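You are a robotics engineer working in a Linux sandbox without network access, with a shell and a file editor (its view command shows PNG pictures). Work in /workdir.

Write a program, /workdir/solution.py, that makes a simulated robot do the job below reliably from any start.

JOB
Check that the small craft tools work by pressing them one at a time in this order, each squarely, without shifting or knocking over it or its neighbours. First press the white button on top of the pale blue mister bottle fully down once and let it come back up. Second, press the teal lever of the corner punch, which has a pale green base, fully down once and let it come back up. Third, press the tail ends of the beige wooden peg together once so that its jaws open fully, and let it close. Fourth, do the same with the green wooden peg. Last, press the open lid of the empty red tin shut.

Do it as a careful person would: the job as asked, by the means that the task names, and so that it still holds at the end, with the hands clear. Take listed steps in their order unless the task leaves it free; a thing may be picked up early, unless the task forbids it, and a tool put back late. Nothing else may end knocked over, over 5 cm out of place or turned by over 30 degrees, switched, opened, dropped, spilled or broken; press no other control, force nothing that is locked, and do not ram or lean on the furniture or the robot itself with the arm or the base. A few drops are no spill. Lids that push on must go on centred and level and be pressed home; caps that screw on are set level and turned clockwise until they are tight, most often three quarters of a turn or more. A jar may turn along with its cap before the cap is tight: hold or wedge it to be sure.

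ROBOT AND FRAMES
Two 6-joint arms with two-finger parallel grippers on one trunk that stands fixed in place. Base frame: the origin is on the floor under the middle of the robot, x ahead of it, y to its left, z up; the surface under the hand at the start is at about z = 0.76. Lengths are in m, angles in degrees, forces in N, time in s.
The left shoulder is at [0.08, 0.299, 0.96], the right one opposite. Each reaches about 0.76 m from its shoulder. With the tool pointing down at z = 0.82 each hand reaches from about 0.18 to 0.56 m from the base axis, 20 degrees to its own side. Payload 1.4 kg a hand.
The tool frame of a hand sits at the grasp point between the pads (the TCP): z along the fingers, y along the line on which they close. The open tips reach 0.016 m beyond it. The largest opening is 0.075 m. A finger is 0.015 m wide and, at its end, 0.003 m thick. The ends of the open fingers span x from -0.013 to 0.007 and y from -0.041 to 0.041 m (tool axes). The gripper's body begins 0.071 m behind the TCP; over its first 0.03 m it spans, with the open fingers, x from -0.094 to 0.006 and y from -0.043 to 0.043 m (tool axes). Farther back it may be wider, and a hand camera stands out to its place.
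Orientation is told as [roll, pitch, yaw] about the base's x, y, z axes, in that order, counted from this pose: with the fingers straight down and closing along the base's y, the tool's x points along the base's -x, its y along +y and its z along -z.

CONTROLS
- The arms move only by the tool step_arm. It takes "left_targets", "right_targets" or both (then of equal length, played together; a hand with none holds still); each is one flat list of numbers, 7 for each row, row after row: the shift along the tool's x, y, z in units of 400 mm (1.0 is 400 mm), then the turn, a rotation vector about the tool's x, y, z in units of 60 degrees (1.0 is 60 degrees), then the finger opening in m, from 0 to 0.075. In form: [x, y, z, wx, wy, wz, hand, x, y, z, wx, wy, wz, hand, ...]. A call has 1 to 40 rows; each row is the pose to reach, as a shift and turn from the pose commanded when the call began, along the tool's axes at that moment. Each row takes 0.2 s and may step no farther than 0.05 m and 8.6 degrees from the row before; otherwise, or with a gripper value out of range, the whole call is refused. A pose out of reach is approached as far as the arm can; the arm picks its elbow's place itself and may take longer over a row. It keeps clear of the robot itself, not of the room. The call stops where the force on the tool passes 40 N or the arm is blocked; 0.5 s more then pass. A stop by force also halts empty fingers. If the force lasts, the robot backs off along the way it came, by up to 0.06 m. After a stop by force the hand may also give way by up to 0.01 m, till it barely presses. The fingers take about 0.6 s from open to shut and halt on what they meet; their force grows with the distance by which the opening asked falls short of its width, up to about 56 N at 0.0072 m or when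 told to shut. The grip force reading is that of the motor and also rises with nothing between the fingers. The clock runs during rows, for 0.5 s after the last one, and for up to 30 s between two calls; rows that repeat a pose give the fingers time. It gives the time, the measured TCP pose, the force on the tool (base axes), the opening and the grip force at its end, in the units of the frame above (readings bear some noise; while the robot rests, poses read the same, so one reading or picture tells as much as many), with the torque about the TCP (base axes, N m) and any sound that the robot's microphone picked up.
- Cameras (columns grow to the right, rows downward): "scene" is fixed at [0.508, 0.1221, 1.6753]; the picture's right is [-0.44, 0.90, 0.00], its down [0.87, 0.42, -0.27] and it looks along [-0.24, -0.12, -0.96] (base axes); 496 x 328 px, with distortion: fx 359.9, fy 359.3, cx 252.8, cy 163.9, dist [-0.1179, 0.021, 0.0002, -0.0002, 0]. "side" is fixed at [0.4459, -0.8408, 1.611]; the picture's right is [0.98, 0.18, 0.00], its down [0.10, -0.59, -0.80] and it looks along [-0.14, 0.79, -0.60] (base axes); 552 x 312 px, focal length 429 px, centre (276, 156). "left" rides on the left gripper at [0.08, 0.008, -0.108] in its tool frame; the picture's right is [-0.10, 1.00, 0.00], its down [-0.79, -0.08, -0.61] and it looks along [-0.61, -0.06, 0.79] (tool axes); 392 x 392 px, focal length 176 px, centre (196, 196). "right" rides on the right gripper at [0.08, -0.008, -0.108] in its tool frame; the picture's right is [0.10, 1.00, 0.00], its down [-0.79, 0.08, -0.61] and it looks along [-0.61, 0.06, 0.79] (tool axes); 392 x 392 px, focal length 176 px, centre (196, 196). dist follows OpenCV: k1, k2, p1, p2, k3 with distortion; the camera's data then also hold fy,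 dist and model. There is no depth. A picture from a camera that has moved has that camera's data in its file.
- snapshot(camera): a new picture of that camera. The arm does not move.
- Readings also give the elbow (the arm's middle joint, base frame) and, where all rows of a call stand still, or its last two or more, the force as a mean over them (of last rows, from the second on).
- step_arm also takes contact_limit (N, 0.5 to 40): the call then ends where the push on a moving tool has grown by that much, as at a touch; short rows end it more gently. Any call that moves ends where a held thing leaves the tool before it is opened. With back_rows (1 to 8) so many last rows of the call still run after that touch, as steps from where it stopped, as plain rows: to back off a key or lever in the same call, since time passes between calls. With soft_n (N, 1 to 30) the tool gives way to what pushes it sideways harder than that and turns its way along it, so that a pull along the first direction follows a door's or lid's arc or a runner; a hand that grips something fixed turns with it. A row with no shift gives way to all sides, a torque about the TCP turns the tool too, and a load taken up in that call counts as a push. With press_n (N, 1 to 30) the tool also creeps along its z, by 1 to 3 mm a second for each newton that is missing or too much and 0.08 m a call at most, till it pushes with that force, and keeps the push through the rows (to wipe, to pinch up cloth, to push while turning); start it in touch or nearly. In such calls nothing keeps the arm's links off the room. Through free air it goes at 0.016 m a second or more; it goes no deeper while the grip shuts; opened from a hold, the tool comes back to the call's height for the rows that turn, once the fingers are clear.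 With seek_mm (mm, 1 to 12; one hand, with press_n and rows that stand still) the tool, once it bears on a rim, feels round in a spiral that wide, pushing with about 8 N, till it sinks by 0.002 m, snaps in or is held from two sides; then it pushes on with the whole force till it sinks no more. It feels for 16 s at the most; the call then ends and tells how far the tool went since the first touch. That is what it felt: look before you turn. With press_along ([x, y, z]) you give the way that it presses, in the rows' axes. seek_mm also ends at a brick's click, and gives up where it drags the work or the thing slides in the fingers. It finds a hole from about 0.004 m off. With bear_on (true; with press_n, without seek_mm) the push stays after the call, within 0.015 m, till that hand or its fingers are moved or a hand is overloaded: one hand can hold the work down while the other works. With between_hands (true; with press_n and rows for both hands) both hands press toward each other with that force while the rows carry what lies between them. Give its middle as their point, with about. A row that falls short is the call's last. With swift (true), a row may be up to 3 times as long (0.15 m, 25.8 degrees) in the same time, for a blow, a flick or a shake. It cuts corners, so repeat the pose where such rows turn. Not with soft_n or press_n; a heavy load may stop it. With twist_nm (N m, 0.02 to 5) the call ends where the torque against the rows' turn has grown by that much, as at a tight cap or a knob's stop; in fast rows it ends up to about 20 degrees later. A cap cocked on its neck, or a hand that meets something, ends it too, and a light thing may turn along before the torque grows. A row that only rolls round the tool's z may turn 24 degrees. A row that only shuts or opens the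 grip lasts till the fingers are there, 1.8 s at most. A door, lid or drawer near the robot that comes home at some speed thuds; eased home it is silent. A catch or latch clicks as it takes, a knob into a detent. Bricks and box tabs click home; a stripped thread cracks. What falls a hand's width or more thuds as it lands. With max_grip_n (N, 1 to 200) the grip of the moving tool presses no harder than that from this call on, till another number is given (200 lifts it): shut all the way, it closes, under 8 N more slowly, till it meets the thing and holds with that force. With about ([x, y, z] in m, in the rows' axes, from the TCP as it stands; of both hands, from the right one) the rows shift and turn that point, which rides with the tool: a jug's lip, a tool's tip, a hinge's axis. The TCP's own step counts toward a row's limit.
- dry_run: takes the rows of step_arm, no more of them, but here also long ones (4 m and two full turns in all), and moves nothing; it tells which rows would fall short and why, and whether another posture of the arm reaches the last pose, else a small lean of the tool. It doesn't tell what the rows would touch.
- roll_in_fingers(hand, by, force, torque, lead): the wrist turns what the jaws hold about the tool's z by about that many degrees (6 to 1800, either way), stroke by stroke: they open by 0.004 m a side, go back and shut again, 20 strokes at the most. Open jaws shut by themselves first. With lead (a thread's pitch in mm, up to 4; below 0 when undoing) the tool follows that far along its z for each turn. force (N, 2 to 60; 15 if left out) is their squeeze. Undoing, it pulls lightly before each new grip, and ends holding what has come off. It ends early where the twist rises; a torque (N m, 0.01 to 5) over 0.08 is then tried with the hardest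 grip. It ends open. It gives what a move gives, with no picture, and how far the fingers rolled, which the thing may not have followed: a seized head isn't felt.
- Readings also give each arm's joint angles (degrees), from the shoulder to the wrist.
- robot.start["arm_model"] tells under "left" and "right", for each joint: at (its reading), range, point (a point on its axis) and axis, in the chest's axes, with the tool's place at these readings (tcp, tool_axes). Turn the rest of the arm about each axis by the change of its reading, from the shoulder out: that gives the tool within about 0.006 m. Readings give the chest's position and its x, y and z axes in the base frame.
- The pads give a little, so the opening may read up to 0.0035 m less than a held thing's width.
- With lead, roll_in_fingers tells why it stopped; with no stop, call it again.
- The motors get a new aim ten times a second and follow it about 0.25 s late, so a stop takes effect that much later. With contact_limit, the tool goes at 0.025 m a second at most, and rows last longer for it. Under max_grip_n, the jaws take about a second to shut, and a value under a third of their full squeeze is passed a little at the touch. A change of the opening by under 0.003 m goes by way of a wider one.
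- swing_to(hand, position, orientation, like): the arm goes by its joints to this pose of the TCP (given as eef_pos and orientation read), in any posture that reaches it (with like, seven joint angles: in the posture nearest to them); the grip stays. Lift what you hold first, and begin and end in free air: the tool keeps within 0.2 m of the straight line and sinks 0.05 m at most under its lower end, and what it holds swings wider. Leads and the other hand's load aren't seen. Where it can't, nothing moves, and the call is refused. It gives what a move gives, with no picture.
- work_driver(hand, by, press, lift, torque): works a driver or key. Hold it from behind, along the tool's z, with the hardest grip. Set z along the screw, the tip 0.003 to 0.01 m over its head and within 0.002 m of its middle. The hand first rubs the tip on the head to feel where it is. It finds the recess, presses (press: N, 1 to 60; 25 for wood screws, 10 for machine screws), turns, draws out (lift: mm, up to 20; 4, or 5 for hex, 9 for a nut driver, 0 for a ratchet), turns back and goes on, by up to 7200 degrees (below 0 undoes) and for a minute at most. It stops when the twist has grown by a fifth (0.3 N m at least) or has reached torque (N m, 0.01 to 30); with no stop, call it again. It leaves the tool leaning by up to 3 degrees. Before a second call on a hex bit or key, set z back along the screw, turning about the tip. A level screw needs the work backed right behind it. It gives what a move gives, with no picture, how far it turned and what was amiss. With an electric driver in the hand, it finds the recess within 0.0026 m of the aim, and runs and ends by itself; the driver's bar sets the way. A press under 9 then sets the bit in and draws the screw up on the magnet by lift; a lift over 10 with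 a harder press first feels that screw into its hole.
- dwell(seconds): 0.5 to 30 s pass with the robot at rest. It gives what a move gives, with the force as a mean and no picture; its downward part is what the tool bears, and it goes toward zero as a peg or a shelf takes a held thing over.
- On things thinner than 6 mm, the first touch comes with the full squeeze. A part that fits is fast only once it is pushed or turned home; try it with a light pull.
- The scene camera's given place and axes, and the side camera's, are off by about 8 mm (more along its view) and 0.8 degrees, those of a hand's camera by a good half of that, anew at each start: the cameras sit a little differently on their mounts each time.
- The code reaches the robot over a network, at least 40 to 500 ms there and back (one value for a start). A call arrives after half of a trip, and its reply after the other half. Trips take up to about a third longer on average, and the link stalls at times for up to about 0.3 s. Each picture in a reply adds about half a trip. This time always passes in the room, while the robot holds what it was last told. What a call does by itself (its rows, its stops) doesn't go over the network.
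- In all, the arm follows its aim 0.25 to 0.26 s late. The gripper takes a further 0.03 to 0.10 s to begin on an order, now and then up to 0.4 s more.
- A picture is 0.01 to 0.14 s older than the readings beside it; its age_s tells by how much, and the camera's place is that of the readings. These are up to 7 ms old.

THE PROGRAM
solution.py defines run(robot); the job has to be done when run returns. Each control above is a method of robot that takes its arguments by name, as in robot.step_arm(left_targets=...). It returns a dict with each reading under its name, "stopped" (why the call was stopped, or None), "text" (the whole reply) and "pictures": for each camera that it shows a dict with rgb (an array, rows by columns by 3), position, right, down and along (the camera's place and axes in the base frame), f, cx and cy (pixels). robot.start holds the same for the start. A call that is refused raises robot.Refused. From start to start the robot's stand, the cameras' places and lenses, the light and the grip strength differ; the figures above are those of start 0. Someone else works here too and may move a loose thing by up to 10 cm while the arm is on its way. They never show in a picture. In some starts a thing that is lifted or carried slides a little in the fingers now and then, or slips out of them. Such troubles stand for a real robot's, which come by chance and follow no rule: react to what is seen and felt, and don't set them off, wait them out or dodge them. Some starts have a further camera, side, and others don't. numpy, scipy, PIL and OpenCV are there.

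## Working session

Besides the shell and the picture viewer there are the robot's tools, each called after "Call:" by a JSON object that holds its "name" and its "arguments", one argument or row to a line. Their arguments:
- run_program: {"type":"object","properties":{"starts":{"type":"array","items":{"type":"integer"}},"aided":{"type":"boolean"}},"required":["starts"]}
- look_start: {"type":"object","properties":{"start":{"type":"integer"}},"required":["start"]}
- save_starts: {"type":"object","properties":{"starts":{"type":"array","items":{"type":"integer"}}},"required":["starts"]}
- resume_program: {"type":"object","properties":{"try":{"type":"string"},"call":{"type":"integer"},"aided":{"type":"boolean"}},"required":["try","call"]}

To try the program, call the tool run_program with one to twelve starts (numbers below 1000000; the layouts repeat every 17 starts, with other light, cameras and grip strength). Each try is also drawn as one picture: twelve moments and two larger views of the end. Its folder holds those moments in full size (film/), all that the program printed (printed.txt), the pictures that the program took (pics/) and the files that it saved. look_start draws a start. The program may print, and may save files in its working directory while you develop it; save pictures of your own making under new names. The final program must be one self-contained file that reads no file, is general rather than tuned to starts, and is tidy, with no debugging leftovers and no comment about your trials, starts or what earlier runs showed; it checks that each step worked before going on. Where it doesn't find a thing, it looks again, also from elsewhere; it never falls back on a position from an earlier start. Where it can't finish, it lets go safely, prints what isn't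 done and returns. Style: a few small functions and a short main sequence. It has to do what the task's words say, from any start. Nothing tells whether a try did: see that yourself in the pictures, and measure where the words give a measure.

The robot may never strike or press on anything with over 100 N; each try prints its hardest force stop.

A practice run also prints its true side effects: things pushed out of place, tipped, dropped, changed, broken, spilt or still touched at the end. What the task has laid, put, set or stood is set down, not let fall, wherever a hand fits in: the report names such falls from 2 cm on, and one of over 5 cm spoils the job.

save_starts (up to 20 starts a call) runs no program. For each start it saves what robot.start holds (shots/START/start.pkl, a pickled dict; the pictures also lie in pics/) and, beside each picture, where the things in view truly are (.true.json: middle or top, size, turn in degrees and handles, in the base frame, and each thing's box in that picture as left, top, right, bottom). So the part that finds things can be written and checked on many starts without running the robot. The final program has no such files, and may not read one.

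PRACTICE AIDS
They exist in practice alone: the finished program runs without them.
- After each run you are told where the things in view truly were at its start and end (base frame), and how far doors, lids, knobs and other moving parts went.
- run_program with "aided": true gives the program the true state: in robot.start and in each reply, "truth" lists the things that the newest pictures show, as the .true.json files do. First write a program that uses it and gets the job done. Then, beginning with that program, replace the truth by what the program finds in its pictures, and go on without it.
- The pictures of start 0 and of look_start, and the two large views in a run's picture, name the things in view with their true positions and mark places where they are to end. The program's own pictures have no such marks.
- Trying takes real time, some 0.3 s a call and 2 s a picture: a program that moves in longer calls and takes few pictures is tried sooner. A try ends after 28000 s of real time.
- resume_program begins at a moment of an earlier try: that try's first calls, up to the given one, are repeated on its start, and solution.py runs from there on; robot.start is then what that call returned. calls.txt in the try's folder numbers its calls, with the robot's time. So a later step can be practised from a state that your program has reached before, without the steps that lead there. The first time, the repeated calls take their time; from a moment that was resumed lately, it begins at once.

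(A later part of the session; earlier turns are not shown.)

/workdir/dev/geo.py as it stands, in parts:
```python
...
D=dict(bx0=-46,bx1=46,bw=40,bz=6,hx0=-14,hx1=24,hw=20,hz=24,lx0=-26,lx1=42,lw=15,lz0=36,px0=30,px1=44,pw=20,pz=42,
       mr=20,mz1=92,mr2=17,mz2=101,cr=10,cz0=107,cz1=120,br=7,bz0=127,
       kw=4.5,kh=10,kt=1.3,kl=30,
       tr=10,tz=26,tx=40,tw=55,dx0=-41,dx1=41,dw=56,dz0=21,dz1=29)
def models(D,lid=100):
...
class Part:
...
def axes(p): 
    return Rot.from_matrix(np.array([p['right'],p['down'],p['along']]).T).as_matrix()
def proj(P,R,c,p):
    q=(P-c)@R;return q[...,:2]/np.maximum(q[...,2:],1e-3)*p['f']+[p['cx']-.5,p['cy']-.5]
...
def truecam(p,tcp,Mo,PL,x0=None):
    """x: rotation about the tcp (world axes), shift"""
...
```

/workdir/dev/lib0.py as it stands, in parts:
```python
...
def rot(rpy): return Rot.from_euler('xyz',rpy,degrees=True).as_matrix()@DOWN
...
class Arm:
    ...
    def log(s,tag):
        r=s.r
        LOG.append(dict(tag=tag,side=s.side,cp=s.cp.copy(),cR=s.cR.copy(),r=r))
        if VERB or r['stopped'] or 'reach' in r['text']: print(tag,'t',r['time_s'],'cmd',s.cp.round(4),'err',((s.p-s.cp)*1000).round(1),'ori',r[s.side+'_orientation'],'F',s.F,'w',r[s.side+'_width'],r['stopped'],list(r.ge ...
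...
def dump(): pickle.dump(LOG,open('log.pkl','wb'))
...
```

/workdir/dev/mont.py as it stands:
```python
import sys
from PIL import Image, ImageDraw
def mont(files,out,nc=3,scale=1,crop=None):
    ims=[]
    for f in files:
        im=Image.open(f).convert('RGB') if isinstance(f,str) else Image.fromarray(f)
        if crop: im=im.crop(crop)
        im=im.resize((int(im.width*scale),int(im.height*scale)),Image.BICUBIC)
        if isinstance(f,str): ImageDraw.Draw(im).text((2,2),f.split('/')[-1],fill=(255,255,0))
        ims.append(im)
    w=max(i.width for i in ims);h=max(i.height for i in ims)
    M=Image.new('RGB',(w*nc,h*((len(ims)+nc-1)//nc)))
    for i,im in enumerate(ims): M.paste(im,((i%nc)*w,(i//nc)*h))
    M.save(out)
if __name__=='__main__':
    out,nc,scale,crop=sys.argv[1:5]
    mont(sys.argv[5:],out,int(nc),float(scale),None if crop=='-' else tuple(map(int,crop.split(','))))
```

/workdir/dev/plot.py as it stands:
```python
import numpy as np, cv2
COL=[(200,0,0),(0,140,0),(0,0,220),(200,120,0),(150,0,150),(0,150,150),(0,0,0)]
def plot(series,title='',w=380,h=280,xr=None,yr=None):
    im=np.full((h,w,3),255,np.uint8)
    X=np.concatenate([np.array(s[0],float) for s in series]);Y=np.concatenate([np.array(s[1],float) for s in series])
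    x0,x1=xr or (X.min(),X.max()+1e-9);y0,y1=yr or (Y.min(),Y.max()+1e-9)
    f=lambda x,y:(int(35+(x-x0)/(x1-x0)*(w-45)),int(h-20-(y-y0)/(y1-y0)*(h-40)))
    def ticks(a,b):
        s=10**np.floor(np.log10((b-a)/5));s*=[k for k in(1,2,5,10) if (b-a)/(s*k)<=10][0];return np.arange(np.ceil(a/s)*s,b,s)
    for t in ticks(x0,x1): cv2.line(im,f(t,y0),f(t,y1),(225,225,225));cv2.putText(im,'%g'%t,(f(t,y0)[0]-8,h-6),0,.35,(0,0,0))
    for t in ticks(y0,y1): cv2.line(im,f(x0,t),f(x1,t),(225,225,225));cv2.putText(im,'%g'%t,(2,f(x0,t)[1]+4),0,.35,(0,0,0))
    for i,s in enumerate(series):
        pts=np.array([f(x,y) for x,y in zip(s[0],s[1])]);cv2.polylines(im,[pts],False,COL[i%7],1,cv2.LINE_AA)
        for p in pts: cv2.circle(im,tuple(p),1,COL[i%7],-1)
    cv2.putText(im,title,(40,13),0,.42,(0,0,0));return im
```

```bash
cd /workdir/dev; cat > t.py <<'E'
from geo import *
from lib0 import rot
from mont import mont
import glob
ims=[];ims2=[]
for f in sorted(glob.glob('../runs/008_*/log.pkl')):
    L=pickle.load(open(f,'rb'))
    if 'start1/' in f:
        for e in L:
            if e['tag']=='dry':
                for r in e['r']: print({k:v for k,v in r.items() if k not in('truth',)})
    print(f.split('/')[2],' '.join(e['tag'][:3]+str(((np.array(e['last'][e['side']+'_eef_pos'])-e['cp'])*1000).round(0))+'F%.0f'%e['last'][e['side']+'_contact_force'][2] for e in L if 'hover' in e['tag']))
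    for e in L:
        if e['tag']=='beige oblique': ims.append(e['r']['pictures']['left']['rgb'][125:195,140:260])
        if e['tag']=='beige hover': ims.append(e['r']['pictures']['left']['rgb'][135:205,155:275])
        if e['tag']=='shut' or e['tag']=='beige high':
            s=e['side'];p=e['r']['pictures'][s];Rt=rot(e['last'][s+'_orientation']);t=np.array(e['last'][s+'_eef_pos'])
            R=Rt.T@axes(p);c=Rt.T@(p['position']-t)
            ys=np.arange(-50,50,.1);zs=np.arange(35,-70,-.1);Y,Z=np.meshgrid(ys,zs)
            uv=proj(np.stack([Y*0+6,Y,Z],-1)/1000,R,c,p).astype(np.float32)
            g=cv2.remap(p['rgb'][...,0].astype(np.float32),uv,None,cv2.INTER_CUBIC);m=g<(np.median(g[:300])+g[450,480:520].mean())/2
            n,l=cv2.connectedComponents(m.astype(np.uint8));m=l==l[450,500]
            w=m.sum(1)*.05;k=np.argmax(w>1);print('    ',s,c*1000,'tip z',zs[k].round(1),'y',ys[m[k+10]].mean().round(1),'halfw',w[k+np.array([1,2,5,10,15,20,25,30,40])*10])
mont(ims,'/tmp/a.png',4,3)
E
python3 t.py
```

```text
{'stopped': None, 'text': 'every row is in reach', 'every row is in reach': '', 'pictures': {}}
{'stopped': None, 'text': 'right hand would fall short: row 2, 3 (row 2: joint 4 at its end (1 is at the shoulder); short by 0.23 m and 0.0 degrees; another posture of the arm reaches the last pose)', 'right hand would fall short': 'row 2, 3 (row 2: joint 4 at its end (1 is at the shoulder); short by 0.23 m and 0.0 degrees; another posture of the arm reaches the last pose)', 'pictures': {}}
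{'stopped': None, 'text': "right hand would fall short: row 1 (row 1: the arm would meet the robot's body; short by 0.123 m and 0.0 degrees; no clear posture reaches the last pose from here)", 'right hand would fall short': "row 1 (row 1: the arm would meet the robot's body; short by 0.123 m and 0.0 degrees; no clear posture reaches the last pose from here)", 'pictures': {}}
008_start1 mis[-1. -0.  2.]F0 pun[-2. -1.  3.]F1 bei[-1.  0.  2.]F2 gre[ 0. -1.  5.]F1 tin[0. 2. 2.]F-0
     right [  78.3    -7.38 -108.57] tip z 13.6 y -1.3 halfw [ 1.7   1.95  2.45  3.35  4.2   5.15  6.    7.7  11.95]
     left [  80.63    7.84 -108.28] tip z 27.1 y 2.0 halfw [ 1.7   2.1   2.65  3.55  4.75 12.7  19.4   8.8  19.45]
008_start102 mis[-2.  1.  2.]F-1 pun[-2.  1.  4.]F-1 bei[-2. -1.  2.]F1 gre[ 1. -2.  4.]F1 tin[2. 3. 5.]F-2
     right [  78.95   -9.13 -108.87] tip z 9.2 y -2.2 halfw [ 1.55  1.75  2.35  3.15  4.2   5.    6.05  7.9  12.15]
     left [  79.87    8.71 -108.  ] tip z 21.1 y 5.0 halfw [ 1.6   1.9   2.4   3.25  4.2   5.05  6.05  7.7  18.5 ]
008_start104 mis[-1. -0.  1.]F-1 pun[-2. -0.  2.]F0 bei[-1. -1.  2.]F0 gre[ 0. -3.  4.]F-1 tin[ 1. -1.  6.]F1
     right [  81.05   -7.92 -108.82] tip z 14.4 y -1.2 halfw [ 1.8   2.1   2.6   3.45  4.35  5.25  6.15  7.5  11.55]
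     left [  79.15    7.32 -107.94] tip z 7.6 y 1.7 halfw [ 1.6   1.9   2.3   3.2   4.05  5.    6.05 18.3  15.4 ]
008_start107 mis[-2.  1.  0.]F-1 pun[1. 1. 5.]F1 bei[-1. -1.  3.]F1 gre[-0. -1.  5.]F0 tin[-2. -0.  6.]F-1
     right [  81.59   -7.03 -107.78] tip z 31.9 y 6.3 halfw [ 1.65  1.85  2.5   3.25  4.2   5.1   5.95  6.9  11.  ]
     left [  79.8     7.03 -108.39] tip z 10.2 y 1.7 halfw [ 1.5   1.7   2.25  3.25  4.4  14.7  13.95 12.2  14.75]
008_start109 mis[-1.  1.  1.]F-1 pun[-1.  0.  3.]F0 bei[-1.  0.  2.]F1 gre[-1. -0.  4.]F-0 tin[-2. -2.  2.]F-3
     right [  80.93   -7.98 -108.5 ] tip z 19.8 y 0.8 halfw [ 1.6   1.85  2.4   3.25  4.15  5.05  6.    7.5  12.2 ]
     left [  79.22    7.98 -107.75] tip z 19.2 y 0.0 halfw [ 1.65  1.95  2.45  3.4   4.25  5.6   6.2  14.5  15.85]
008_start112 mis[-1. -0.  1.]F-2 pun[1. 2. 4.]F2 bei[-0.  0.  3.]F2 gre[ 2. -4.  7.]F2 tin[2. 2. 6.]F0
     right [  81.     -6.45 -108.65] tip z 29.5 y -4.3 halfw [ 1.8   2.1   2.65  3.55  4.5   5.3   6.2   7.1  11.  ]
     left [  79.99    6.79 -107.99] tip z 17.1 y 0.2 halfw [ 1.65  1.9   2.5   3.45  7.65  7.5  13.75 15.1  13.1 ]
008_start119 mis[-1.  2.  2.]F-2 pun[0. 1. 6.]F1 bei[-0. -1.  2.]F1 gre[-0. -1.  4.]F-1 tin[ 0. -0.  3.]F-2
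     right [  79.17   -8.99 -108.51] tip z 6.9 y -3.8 halfw [ 1.6   1.85  2.5   3.4   4.35  5.2   6.25  8.25 12.35]
     left [  80.09    8.69 -107.94] tip z 25.7 y 2.8 halfw [12.   12.35 12.2   2.8   2.6   3.5   4.45  5.3   8.75]
008_start7 mis[-2. -1.  2.]F-1 pun[-0.  0.  3.]F1 bei[-1. -1.  3.]F2 gre[ 0. -1.  4.]F0 tin[-0.  0.  5.]F-2
     right [  79.42   -9.2  -108.96] tip z 19.6 y 0.1 halfw [ 1.55  1.8   2.45  3.3   4.1   5.1   5.95  7.2  11.45]
     left [  79.81    8.95 -108.1 ] tip z 20.1 y -1.9 halfw [ 1.6   2.    2.6   3.45  8.75 28.8  16.05 19.35 25.8 ]
```

View /tmp/a.png

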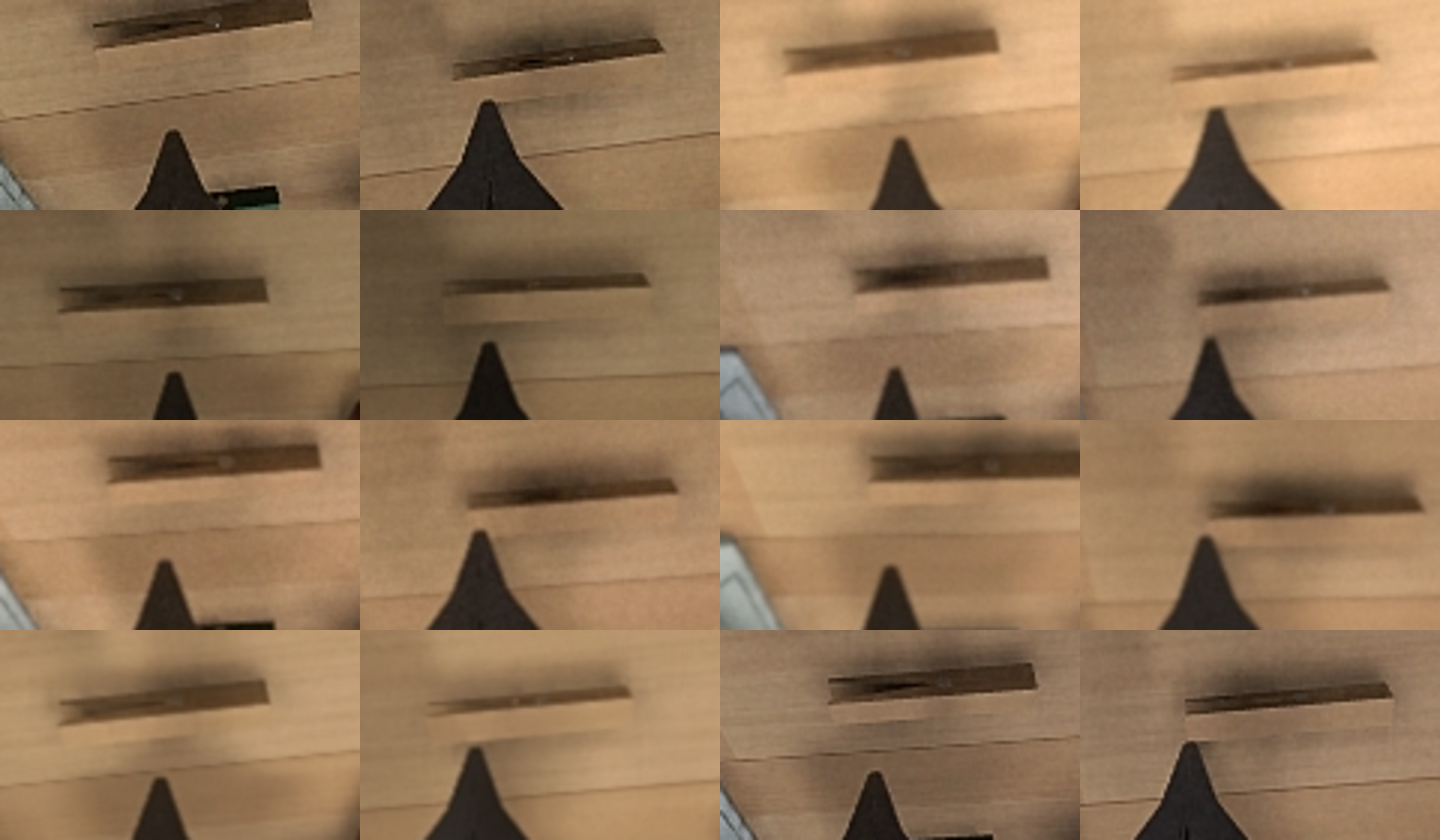

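```bash
cd /workdir/dev
cat > vision.py <<'E'
"""Presses the mister's button, the punch's lever and the tails of both pegs, then shuts the tin.

Each thing is found by its colours and placed exactly by fitting its edges in a hand camera's
picture. That camera is calibrated on the fingertips, so the aim holds though the arm reads wrong.
"""
from dataclasses import dataclass

import cv2
import numpy as np
from scipy import ndimage
from scipy.optimize import least_squares
from scipy.spatial import ConvexHull
from scipy.spatial.transform import Rotation

MM = 0.001
UP = np.array([0.0, 0.0, 1.0])
TABLE = 0.76
WORK_AREA = np.array([[0.19, -0.42], [0.57, 0.42]])


# ---------------------------------------------------------------- shapes (given in mm)

def turn(vector):
    """The rotation matrix of a rotation vector in degrees."""
    return Rotation.from_rotvec(vector, degrees=True).as_matrix()


def loft(*sections):
    """Corners of a solid with rectangular sections (z, least x, greatest x, half width)."""
    return MM * np.array([[x, y, z] for z, x0, x1, half in sections for x in (x0, x1) for y in (-half, half)])


def lathe(*rings):
    """Corners of a round solid with sections (z, radius)."""
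    angles = np.radians(np.arange(0, 360, 15))
    return MM * np.array([[r * np.cos(a), r * np.sin(a), z] for z, r in rings for a in angles])


def slab(z0, z1, x0, x1, half, radius):
    """Corners of a box whose upright edges are rounded."""
    return (loft((0, x0 + radius, x1 - radius, half - radius))[:, None] + lathe((z0, radius), (z1, radius))).reshape(-1, 3)


@dataclass(eq=False)
class Thing:
    """A thing on the table. Its place is [x, y, z, yaw, angle of its hinged part]."""
    name: str
    solids: list            # convex parts; the last one is the one that moves
    patches: list           # level patches that tell it: (colour, weight, z, x0, x1, y0, y1)
    spot: tuple             # where it is pressed
    travel: float           # how far the spot then sinks
    force: float            # N that hold it fully down
    pivot: tuple = (0, 0, 0)
    angle: float = 0.0      # of the hinged part, as it is looked for
    place: np.ndarray = None

    def at(self, points, place=None):
        """Points of the thing's own frame in the base frame."""
        place = self.place if place is None else place
        return points @ turn(place[3] * UP).T + place[:3]

    def hinged(self, points, angle):
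        pivot = MM * np.array(self.pivot)
        return (points - pivot) @ turn([0, angle, 0]).T + pivot

    def corners(self, place):
        return [self.at(solid, place) for solid in self.solids[:-1] + [self.hinged(self.solids[-1], place[4])]]

    def target(self):
        return self.at(MM * np.array(self.spot))

    @property
    def is_peg(self):
        return self.name.endswith("peg")


def make_things():
    """The five things, in the order of the job."""
    peg = [loft((0, -30, 30, 4.5), (1, -30, 30, 4.5), (5, 4, 30, 4.5)),
           loft((5, 4, 30, 4.5), (9, -30, 30, 4.5), (10, -30, 30, 4.5))]
    return [
        Thing("mister",
              [lathe((0, 20), (92.5, 20), (100, 16), (104, 11.5)), lathe((104, 11.5), (119, 11.5)),
               lathe((127, 7.8), (139, 7.8))],
              [("cool", 0.3, z, -r, r, -r, r) for z, r in ((5, 14), (50, 14), (95, 14), (135, 5))]
              + [("cool", -0.5, z, -45, 45, -45, 45) for z in (5, 70)],
              spot=(0, 0, 139), travel=6, force=15),
        Thing("punch",
              [loft((0, -46, 46, 40), (5, -46, 46, 40)), slab(5, 24.5, -13, 24, 20.5, 4),
               slab(37, 42, -26, 41, 14.5, 3)],
              [("teal", 0.8, 42, -24, 39, -13, 13), ("teal", -0.8, 42, -45, 60, -35, 35),
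               ("cool", 1, 5, -44, 44, -38, 38), ("cool", -1, 5, -65, 65, -60, 60)],
              spot=(-16, 0, 42), travel=10, force=17, pivot=(37, 0, 38)),
        Thing("beige peg", peg,
              [("shade", 1, 5, -28, 28, -6, -3), ("shade", -1, 10, -28, 28, -2, 4),
               ("shade", -0.5, 5, 36, 56, -7, -2), ("shade", -0.5, 5, -56, -36, -7, -2)],
              spot=(-24, 0, 10), travel=5.5, force=13, pivot=(4, 0, 5)),
        Thing("green peg", peg,
              [("green", 1.3, 5, -29, 29, -4, 4), ("green", -1.3, 5, -45, 45, -20, 20)],
              spot=(-24, 0, 10), travel=5.5, force=13, pivot=(4, 0, 5)),
        Thing("tin",
              [slab(0, 26, -40, 40, 55, 9.5), slab(22, 29, -41, 41, 56, 9.5)],
              [("red", 1.2, 15, -38, 38, -52, 52), ("red", -1.2, 15, -60, 45, -75, 75),
               ("red", 0.4, 90, 50, 58, -50, 50)],
              spot=(-25, 0, 29), travel=0, force=10, pivot=(43, 0, 27), angle=100),
    ]


# The shut hand in its tool frame: fingertips, fingers, body and camera.
HAND = [loft((16, -2, 6, 2), (-10, -17, 6, 6.5)), loft((-10, -17, 6, 6.5), (-42, -45, 6, 25), (-65, -80, 6, 30)),
        loft((-65, -94, 6, 45), (-170, -94, 6, 50)), loft((-90, 55, 105, 30), (-150, 55, 105, 30))]


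# ---------------------------------------------------------------- seeing

class View:
    """A picture and its camera. The camera of a hand may be tilted about that hand's fingertips."""

    def __init__(self, picture, shift=0.0, tip=None, tilt=(0.0, 0.0), tilt_spread=0.01, hand=()):
        self.picture = picture
        self.eye = np.array(picture["position"]) + shift
        self.axes = np.array([picture[axis] for axis in ("right", "down", "along")]).T
        self.tip = self.eye if tip is None else tip
        self.tilt, self.tilt_spread = np.array(tilt), tilt_spread
        self.rgb = cv2.GaussianBlur(np.asarray(picture["rgb"], np.float32), (0, 0), 0.6)
        covered = np.zeros(self.rgb.shape[:2], np.uint8)
        for solid in hand:
            cv2.fillConvexPoly(covered, cv2.convexHull(self.project(solid, (0, 0)).round().astype(np.int32)), 1)
        self.clear = 1 - cv2.dilate(covered, np.ones((7, 7))).astype(np.float32)

    def camera(self, tilt=None):
        lean = turn([*(self.tilt if tilt is None else tilt), 0])
        return self.tip + lean @ (self.eye - self.tip), lean @ self.axes

    def project(self, points, tilt=None):
        eye, axes = self.camera(tilt)
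        local = (points - eye) @ axes
        flat = local[..., :2] / np.maximum(local[..., 2:], 0.005)
        k1, k2 = self.picture.get("dist", (0, 0))[:2]
        r2 = np.minimum((flat ** 2).sum(-1, keepdims=True), 1.5)
        focal = [self.picture["f"], self.picture.get("fy", self.picture["f"])]
        return flat * (1 + k1 * r2 + k2 * r2 ** 2) * focal + [self.picture["cx"] - 0.5, self.picture["cy"] - 0.5]


def sample(image, pixels, how=cv2.INTER_LINEAR):
    """The image at a grid of pixels; zero outside it."""
    return cv2.remap(image, np.clip(pixels, -9, 9999).astype(np.float32), None, how)


def level_grid(low, high, z, cell):
    xs, ys = np.meshgrid(np.arange(low[0], high[0], cell), np.arange(low[1], high[1], cell), indexing="ij")
    return np.stack([xs, ys, np.full_like(xs, z)], -1)


def colour_maps(view):
    """How well each pixel matches each colour (0 to 1), judged against the table's own colour."""
    def ramp(value, start, full):
        return np.clip((value - start) / (full - start), 0, 1)

    table = view.project(level_grid(*WORK_AREA, TABLE, 0.01))[:25]
    wood = np.median(sample(view.rgb, table)[sample(view.clear, table) > 0.9], axis=0)
    r, g, b = np.log((view.rgb + 8) / (wood + 8)).transpose(2, 0, 1)
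    wooden = cv2.erode(((r - g < 0.35) & (g - r < 0.14) & (b - r < 0.25)).astype(np.float32), np.ones((5, 5)))
    groove = cv2.morphologyEx(cv2.GaussianBlur((r + g) / 2, (0, 0), 0.6), cv2.MORPH_BLACKHAT, np.ones((15, 15)))
    maps = {"red": ramp(r - g, 0.3, 0.55) * ramp(b - g, -0.05, 0.15),
            "teal": ramp(g - r, 0.35, 0.5) * ramp(b - g, 0.15, 0.3),
            "green": ramp(g - r, 0.2, 0.4) * ramp((g - r) - (b - g), 0.1, 0.25) * ramp(b - g, 0.35, 0.2),
            "cool": ramp(b - r, 0.15, 0.35) * ramp(g, -1.3, -0.9),
            "shade": ramp(groove, 0.06, 0.35) * wooden}
    return {colour: image * view.clear for colour, image in maps.items()}


def patch_kernel(patch, yaw, cell, radius):
    """A filter that gives the weighted mean over a patch of a thing with this yaw."""
    _, weight, _, x0, x1, y0, y1 = patch
    local = level_grid([-radius] * 2, [radius + cell / 2] * 2, 0, cell) @ turn(yaw * UP) / MM
    depth = np.minimum(local[..., :2] - [x0, y0], [x1, y1] - local[..., :2])
    inside = np.clip(0.5 + depth * MM / cell, 0, 1).prod(-1)
    return (weight * inside / inside.sum()).astype(np.float32)


def colour_matches(view, thing, area, count=4, cell=0.002, margin=0.096):
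    """The places within an area where the thing's colours match best, each with its score."""
    grid = level_grid(area[0] - margin, area[1] + margin, TABLE, cell)
    maps = colour_maps(view)
    layers = [sample(maps[patch[0]], view.project(grid + patch[2] * MM * UP)) for patch in thing.patches]
    yaws = [0] if thing.name == "mister" else range(-180, 180, 10)
    inner = (slice(round(margin / cell), -round(margin / cell)),) * 2
    scores = np.array([sum(cv2.filter2D(layer, -1, patch_kernel(patch, yaw, cell, margin))
                           for layer, patch in zip(layers, thing.patches))[inner] for yaw in yaws])
    peaks = ndimage.maximum_filter(scores, (5, 9, 9), mode=("wrap", "nearest", "nearest"))
    best = sorted(zip(*np.nonzero((scores == peaks) & (scores > 0.1))), key=lambda index: -scores[index])[:count]
    return [(np.r_[grid[inner][i, j], yaws[k], thing.angle], scores[k, i, j]) for k, i, j in best]


def is_hidden(points, eye, planes):
    """Whether a convex solid stands between each point and the eye."""
    start = points @ planes[:, :3].T + planes[:, 3] + 0.2 * MM
    slope = (eye - points) @ planes[:, :3].T + 1e-12
    return np.where(slope < 0, -start / slope, 0).max(1).clip(0) < np.where(slope > 0, -start / slope, 1).min(1)


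def visible_edges(solids, eye, spacing=0.002):
    """Points on the outlines and creases that the eye sees: two corner numbers and a share for each."""
    hulls, corners = [ConvexHull(solid) for solid in solids], np.vstack(solids)
    edges, offset = [], 0
    for hull in hulls:
        facing = hull.equations @ np.r_[eye, 1] > 0
        for face in np.flatnonzero(facing):
            for k, other in enumerate(hull.neighbors[face]):
                if not facing[other] or (face < other and hull.equations[face, :3] @ hull.equations[other, :3] < 0.6):
                    edges.append(offset + np.delete(hull.simplices[face], k))
        offset += len(hull.points)
    counts = [max(1, round(np.linalg.norm(corners[i] - corners[j]) / spacing)) for i, j in edges]
    first, second = np.repeat(edges, counts, axis=0).T
    share = np.concatenate([(np.arange(n) + 0.5) / n for n in counts])[:, None]
    points = corners[first] * (1 - share) + corners[second] * share
    seen = ~np.any([is_hidden(points, eye, hull.equations) for hull in hulls], axis=0)
    return first[seen], second[seen], share[seen]


def nearest_edges(view, pixels, normals, reach):
    """How far along its normal each pixel has an edge in the picture, and how plain that is (0 to 1)."""
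    steps = np.arange(-reach - 0.5, reach + 0.6, 0.25)
    line = np.sqrt(np.abs(sample(view.rgb, pixels[:, None] + steps[:, None] * normals[:, None], cv2.INTER_CUBIC)))
    contrast, steps = np.linalg.norm(line[:, 4:] - line[:, :-4], axis=2), steps[2:-2]
    contrast *= contrast == ndimage.maximum_filter1d(contrast, 5, mode="constant", cval=np.inf)
    best = (np.minimum(contrast, 1.5) * np.exp(-1.4 * (steps / reach) ** 2)).argmax(1)
    return steps[best], np.clip((contrast[np.arange(len(best)), best] - 0.15) / 0.45, 0, 1)


def fit_edges(view, thing, place, reaches, angle_spread=0.01):
    """Moves the thing, and tilts the camera, till the thing's edges lie on the picture's.

    Gives the place, the tilt and the share of the edges that were found.
    """
    state = np.r_[place, view.tilt]
    prior = np.r_[place[:2], TABLE, place[3:], view.tilt]
    spread = np.array([0.05, 0.05, 0.003, 0.01 if thing.name == "mister" else 20, angle_spread] + [view.tilt_spread] * 2)

    def pixels_at(state, further=0.0):
        corners = np.vstack(thing.corners(state[:5]))
        return view.project(corners[first] + (corners[second] - corners[first]) * (share + further), state[5:])

    def misses(state):
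        return ((pixels_at(state) - pixels) * normals).sum(1) - offsets

    def residuals(state):
        return np.r_[0.7 * weights * misses(state), (state - prior) / spread]

    for reach in reaches:
        edges = first, second, share = visible_edges(thing.corners(state[:5]), view.camera(state[5:])[0])
        clear = sample(view.clear, pixels_at(state)[None])[0] > 0.9
        if clear.mean() < 0.4:
            return state[:5], state[5:], 0.0
        first, second, share = (part[clear] for part in edges)
        pixels = pixels_at(state)
        normals = (pixels_at(state, 0.01) - pixels) @ [[0, 1], [-1, 0]]
        normals /= np.linalg.norm(normals, axis=1, keepdims=True) + 1e-12
        offsets, plain = nearest_edges(view, pixels, normals, reach)
        for _ in range(2):
            weights = plain / np.sqrt(1 + (3 * misses(state) / reach) ** 2)
            state = least_squares(residuals, state, x_scale=spread, max_nfev=2).x
    return state[:5], state[5:], np.mean(plain * (np.abs(misses(state)) < 0.8))


def fingertip_pixel(view, expected, half=24, zoom=8):
    """The end of the dark finger that reaches up to about this pixel."""
    window = level_grid([-half] * 2, [half] * 2, 0, 1 / zoom)[..., 1::-1] + expected
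    light = sample(view.rgb[..., 0], window, cv2.INTER_CUBIC)
    parts, _ = ndimage.label(light < np.mean(np.percentile(light, [2, 70])))
    rows, columns = np.nonzero(parts == np.bincount(parts[-1], parts[-1] > 0).argmax())
    return window[rows.min(), round(columns[rows < rows.min() + 1.5 * zoom].mean())]


def camera_shift(picture, position, axes):
    """How far a hand's camera sits from its given place (tool axes), from the open fingertips."""
    view = View(picture)
    ends = position + MM * np.array([[6, -38.4, 16], [6, 38.4, 16]]) @ axes.T
    seen = np.array([fingertip_pixel(view, pixel) for pixel in view.project(ends)])
    found = least_squares(lambda shift: (view.project(ends - axes @ shift) - seen).ravel(), np.zeros(3))
    return found.x, np.abs(found.fun).max()
E
cat > ev1.py <<'E'
"""reference camera poses for the 008 data, and the true fingertip"""
import geo,glob,pickle,numpy as np
from vision import *
from lib0 import rot
geo.D.update({'bz': 5.3, 'hx0': -13.1, 'hx1': 23.8, 'hw': 20.5, 'hz': 24.6, 'lx0': -25.9, 'lx1': 40.9, 'lw': 14.5, 'lz0': 37.1, 'mz1': 92.6, 'mr2': 15.9, 'mz2': 100.0, 'cr': 11.7, 'cz0': 104.0, 'cz1': 118.7, 'br': 7.8, 'bz0': 127.0,'kt':1, 'tr': 9.4, 'dx0': -41.2, 'dx1': 40.7, 'dw': 56.1, 'dz0': 21.8, 'dz1': 28.7})
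Mo={n:[geo.Part(V) for V in ps] for n,ps in geo.models(geo.D).items()}
TIP=np.array([.002,0,.016]);out=[]
if __name__=='__main__':
  for f in sorted(glob.glob('../runs/008_*/log.pkl')):
    L=[e for e in pickle.load(open(f,'rb')) if 'last' in e]
    y0=[t for t in L[0]['r']['truth'] if t['name']=='corner punch'][0]['centre'][1];PL=geo.place(y0);sh={};x0={}
    for e in L:
        s=e['side'];t=np.array(e['last'][s+'_eef_pos']);Rt=rot(e['last'][s+'_orientation'])
        rec=dict(run=f.split('/')[2],tag=e['tag'],side=s,y0=y0,t=t,Rt=Rt,p=list(e['r']['pictures'].values())[0]);out.append(rec)
        if e['tag'] in('scene','side'): continue
        if e['tag']=='open':
            sh[s],res=camera_shift(rec['p'],t,Rt);print(rec['run'],s,'mount',sh[s]*1000,'res %.2f'%res)
        rec['shift']=sh[s]
        if e['tag'] in('open','shut'): continue
        p=dict(rec['p']);p['position']=p['position']+Rt@sh[s]
        tries=[geo.truecam(p,t+Rt@TIP,Mo,PL,x) for x in ([None]+([x0[s]] if s in x0 else []))]
        x,q,_,_=max(tries,key=lambda b:b[1]);x0[s]=x;rec['ref']=x;rec['q']=q
        if 'hover' in e['tag'] and 'tin' not in e['tag']: print('    ',e['tag'],'rot',np.degrees(x[:3]).round(1),'tip',(x[3:]*1000).round(1),'q %.2f'%q)
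  pickle.dump(out,open('data008.pkl','wb'))
E
time python3 ev1.py
```

```text
008_start1 right mount [-0.99  1.47  3.29] res 0.05
008_start1 left mount [-9.88 -3.19  3.38] res 0.30
     mister hover rot [-1.4 -2.2 -2.5] tip [-1.9  1.9  5.6] q 0.77
     punch hover rot [-0.1 -2.8 -2.3] tip [-1.4  4.3  3. ] q 0.70
     beige hover rot [ 2.5  0.3 -1.8] tip [-2.5  4.7  3.8] q 0.67
     green hover rot [ 0.8 -0.5 -2.1] tip [-2.1  3.9  0.3] q 0.62Traceback (most recent call last):
  File "/workdir/dev/ev1.py", line 11, in <module>
    y0=[t for t in L[0]['r']['truth'] if t['name']=='corner punch'][0]['centre'][1];PL=geo.place(y0);sh={};x0={}
       ~~~~~~~~~~~~~~~~~~~~~~~~~~~~~~~~~~~~~~~~~~~~~~~~~~~~~~~~~~~~^^^
IndexError: list index out of range

real	0m12.523s
user	0m12.528s
sys	0m0.107s
```

```bash
cd /workdir/dev; sed -i "s/y0=\[t for t in L\[0\]\['r'\]\['truth'\] if/y0=[t for e in L for t in e['r']['truth'] if/" ev1.py; time python3 ev1.py | tail -n +7
```

```text
008_start102 right mount [2.86 1.87 1.38] res 0.12
008_start102 left mount [-6.26 -5.15  3.79] res 0.48
     mister hover rot [-0.7  0.2 -2.4] tip [-2.4  0.4  5.8] q 0.75
     punch hover rot [-0.4 -0.1 -2.2] tip [-1.5 -1.7  1.6] q 0.70
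     beige hover rot [ 1.1  1.3 -0. ] tip [0.3 8.1 1.5] q 0.53
     green hover rot [ 0.2  3.1 -0.3] tip [-1.3  7.7  4.2] q 0.53
008_start104 right mount [-6.59  1.57 12.07] res 0.21
008_start104 left mount [-18.55   4.95  24.65] res 10.98
     mister hover rot [-1.4  4.7  6.1] tip [-1.8 -5.5  6.2] q 0.75
     punch hover rot [1.3 2.  5.8] tip [-2.2 -8.4  3.1] q 0.43
     beige hover rot [1.9 2.6 3.4] tip [-17.2   3.7  23.1] q 0.61
     green hover rot [2.9 1.2 3.2] tip [-6.3 13.   2.7] q 0.36
008_start107 right mount [-10.41  -5.12   2.98] res 0.04
008_start107 left mount [ 5.5  -1.51 -3.89] res 0.10
     mister hover rot [-0.4  0.9  2. ] tip [-1.9 -0.9  6.3] q 0.68
     punch hover rot [-0.7  0.5  2.2] tip [-0.7 -4.4  2.8] q 0.69
     beige hover rot [-0.7 -2.1  0.6] tip [-4.4 -2.1  4.2] q 0.51
     green hover rot [-1.6 -0.7 -0.1] tip [-2.1 -1.5  3. ] q 0.53
008_start109 right mount [-3.3  -0.5   1.38] res 0.07
008_start109 left mount [-5.79 -0.74  6.4 ] res 0.15
     mister hover rot [-0.  -1.  -0.3] tip [-2.1  0.8  7.3] q 0.67
     punch hover rot [ 0.8 -0.8 -0. ] tip [-2.4  1.3  4.6] q 0.61
     beige hover rot [ 0.3 -1.6  0.4] tip [-2.9 -1.5  3.2] q 0.55
     green hover rot [-1.  -1.4  0.2] tip [-1.8 -0.8  2.1] q 0.52
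008_start112 right mount [-9.9   4.85  4.34] res 0.25
008_start112 left mount [-8.49 -0.98 12.28] res 0.14
     mister hover rot [-2.2 -1.3  0.1] tip [-0.5 -0.4  4.2] q 0.73
     punch hover rot [-1.5 -2.3  0.3] tip [-0.5  0.3  1.9] q 0.71
     beige hover rot [-2.9 -2.2  1.8] tip [-3.5 -5.3  1.1] q 0.43
     green hover rot [-3.  -0.7  1.6] tip [-3.  -3.4  3.6] q 0.51
008_start119 right mount [2.8  3.37 4.08] res 0.29
008_start119 left mount [-3.08 -0.66  2.74] res 0.78
     mister hover rot [-0.4  0.5 -2.1] tip [-2.5  0.9  4.5] q 0.64
     punch hover rot [-0.2  0.3 -1.8] tip [-1.7 -1.5  2. ] q 0.62
     beige hover rot [1.5 2.9 0.4] tip [-0.1  9.4  3.1] q 0.58
     green hover rot [0.9 3.1 0.4] tip [-0.5  7.7  2.6] q 0.57
008_start7 right mount [-5.08  0.53  4.41] res 0.02
008_start7 left mount [-4.37  1.29  2.76] res 0.13
     mister hover rot [ 0.  -1.2 -0.1] tip [-1.7  0.8  5.9] q 0.72
     punch hover rot [ 0.8 -0.9  0.1] tip [-2.5  1.3  3.7] q 0.64
     beige hover rot [ 0.2 -1.   0.4] tip [-2.9 -1.6  2.3] q 0.65
     green hover rot [ 0.1 -0.7  0.4] tip [-2.3 -1.3  1.4] q 0.62
real	1m39.606s
user	1m38.686s
sys	0m0.454s
```

```bash
cd /workdir/dev; sed -i 's/\[\[6, -38.4, 16\], \[6, 38.4, 16\]\]/[[6, -39.5, 16], [6, 39.5, 16]]/' vision.py; cat > t.py <<'E'
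import glob,pickle
from vision import *
from lib0 import rot
from mont import mont
np.set_printoptions(suppress=True,precision=2,linewidth=200)
S=[];ims=[]
items=[(r['p'],r['t'],r['Rt']) for r in pickle.load(open('data008.pkl','rb')) if r['tag']=='open']
for f in sorted(glob.glob('../shots/*/start.pkl')):
    d=pickle.load(open(f,'rb'))
    items+=[(d['pictures'][s],np.array(d[s+'_eef_pos']),rot(d[s+'_orientation'])) for s in('left','right')]
for p,t,R in items:
    sh,res=camera_shift(p,t,R);S.append(np.r_[sh*1000,res])
    if res>.6 or len(S)<3:
        v=View(p);ends=t+MM*np.array([[6,-39.5,16],[6,39.5,16]])@R.T
        im=cv2.resize(p['rgb'],None,fx=3,fy=3,interpolation=cv2.INTER_CUBIC)
        for u in v.project(ends): cv2.circle(im,tuple(((fingertip_pixel(v,u)+.5)*3).astype(int)),2,(0,255,0),-1)
        ims.append(im[140*3:220*3,115*3:275*3])
S=np.array(S);g=S[16:][S[16:,3]<.6];print(len(S),len(g),g.mean(0),np.median(g,0),g.std(0),np.sort(S[:,3])[-16:])
mont(ims[:12],'/tmp/a.png',3)
E
python3 t.py
```

```text
90 58 [1.11 0.06 0.54 0.2 ] [ 1.56 -0.01  1.19  0.17] [4.92 2.74 4.78 0.14] [ 0.95  1.33  1.78  1.84  2.23  2.54  3.99  4.13  5.36  6.1   7.68  8.19 11.09 12.44 12.46 14.11]
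```

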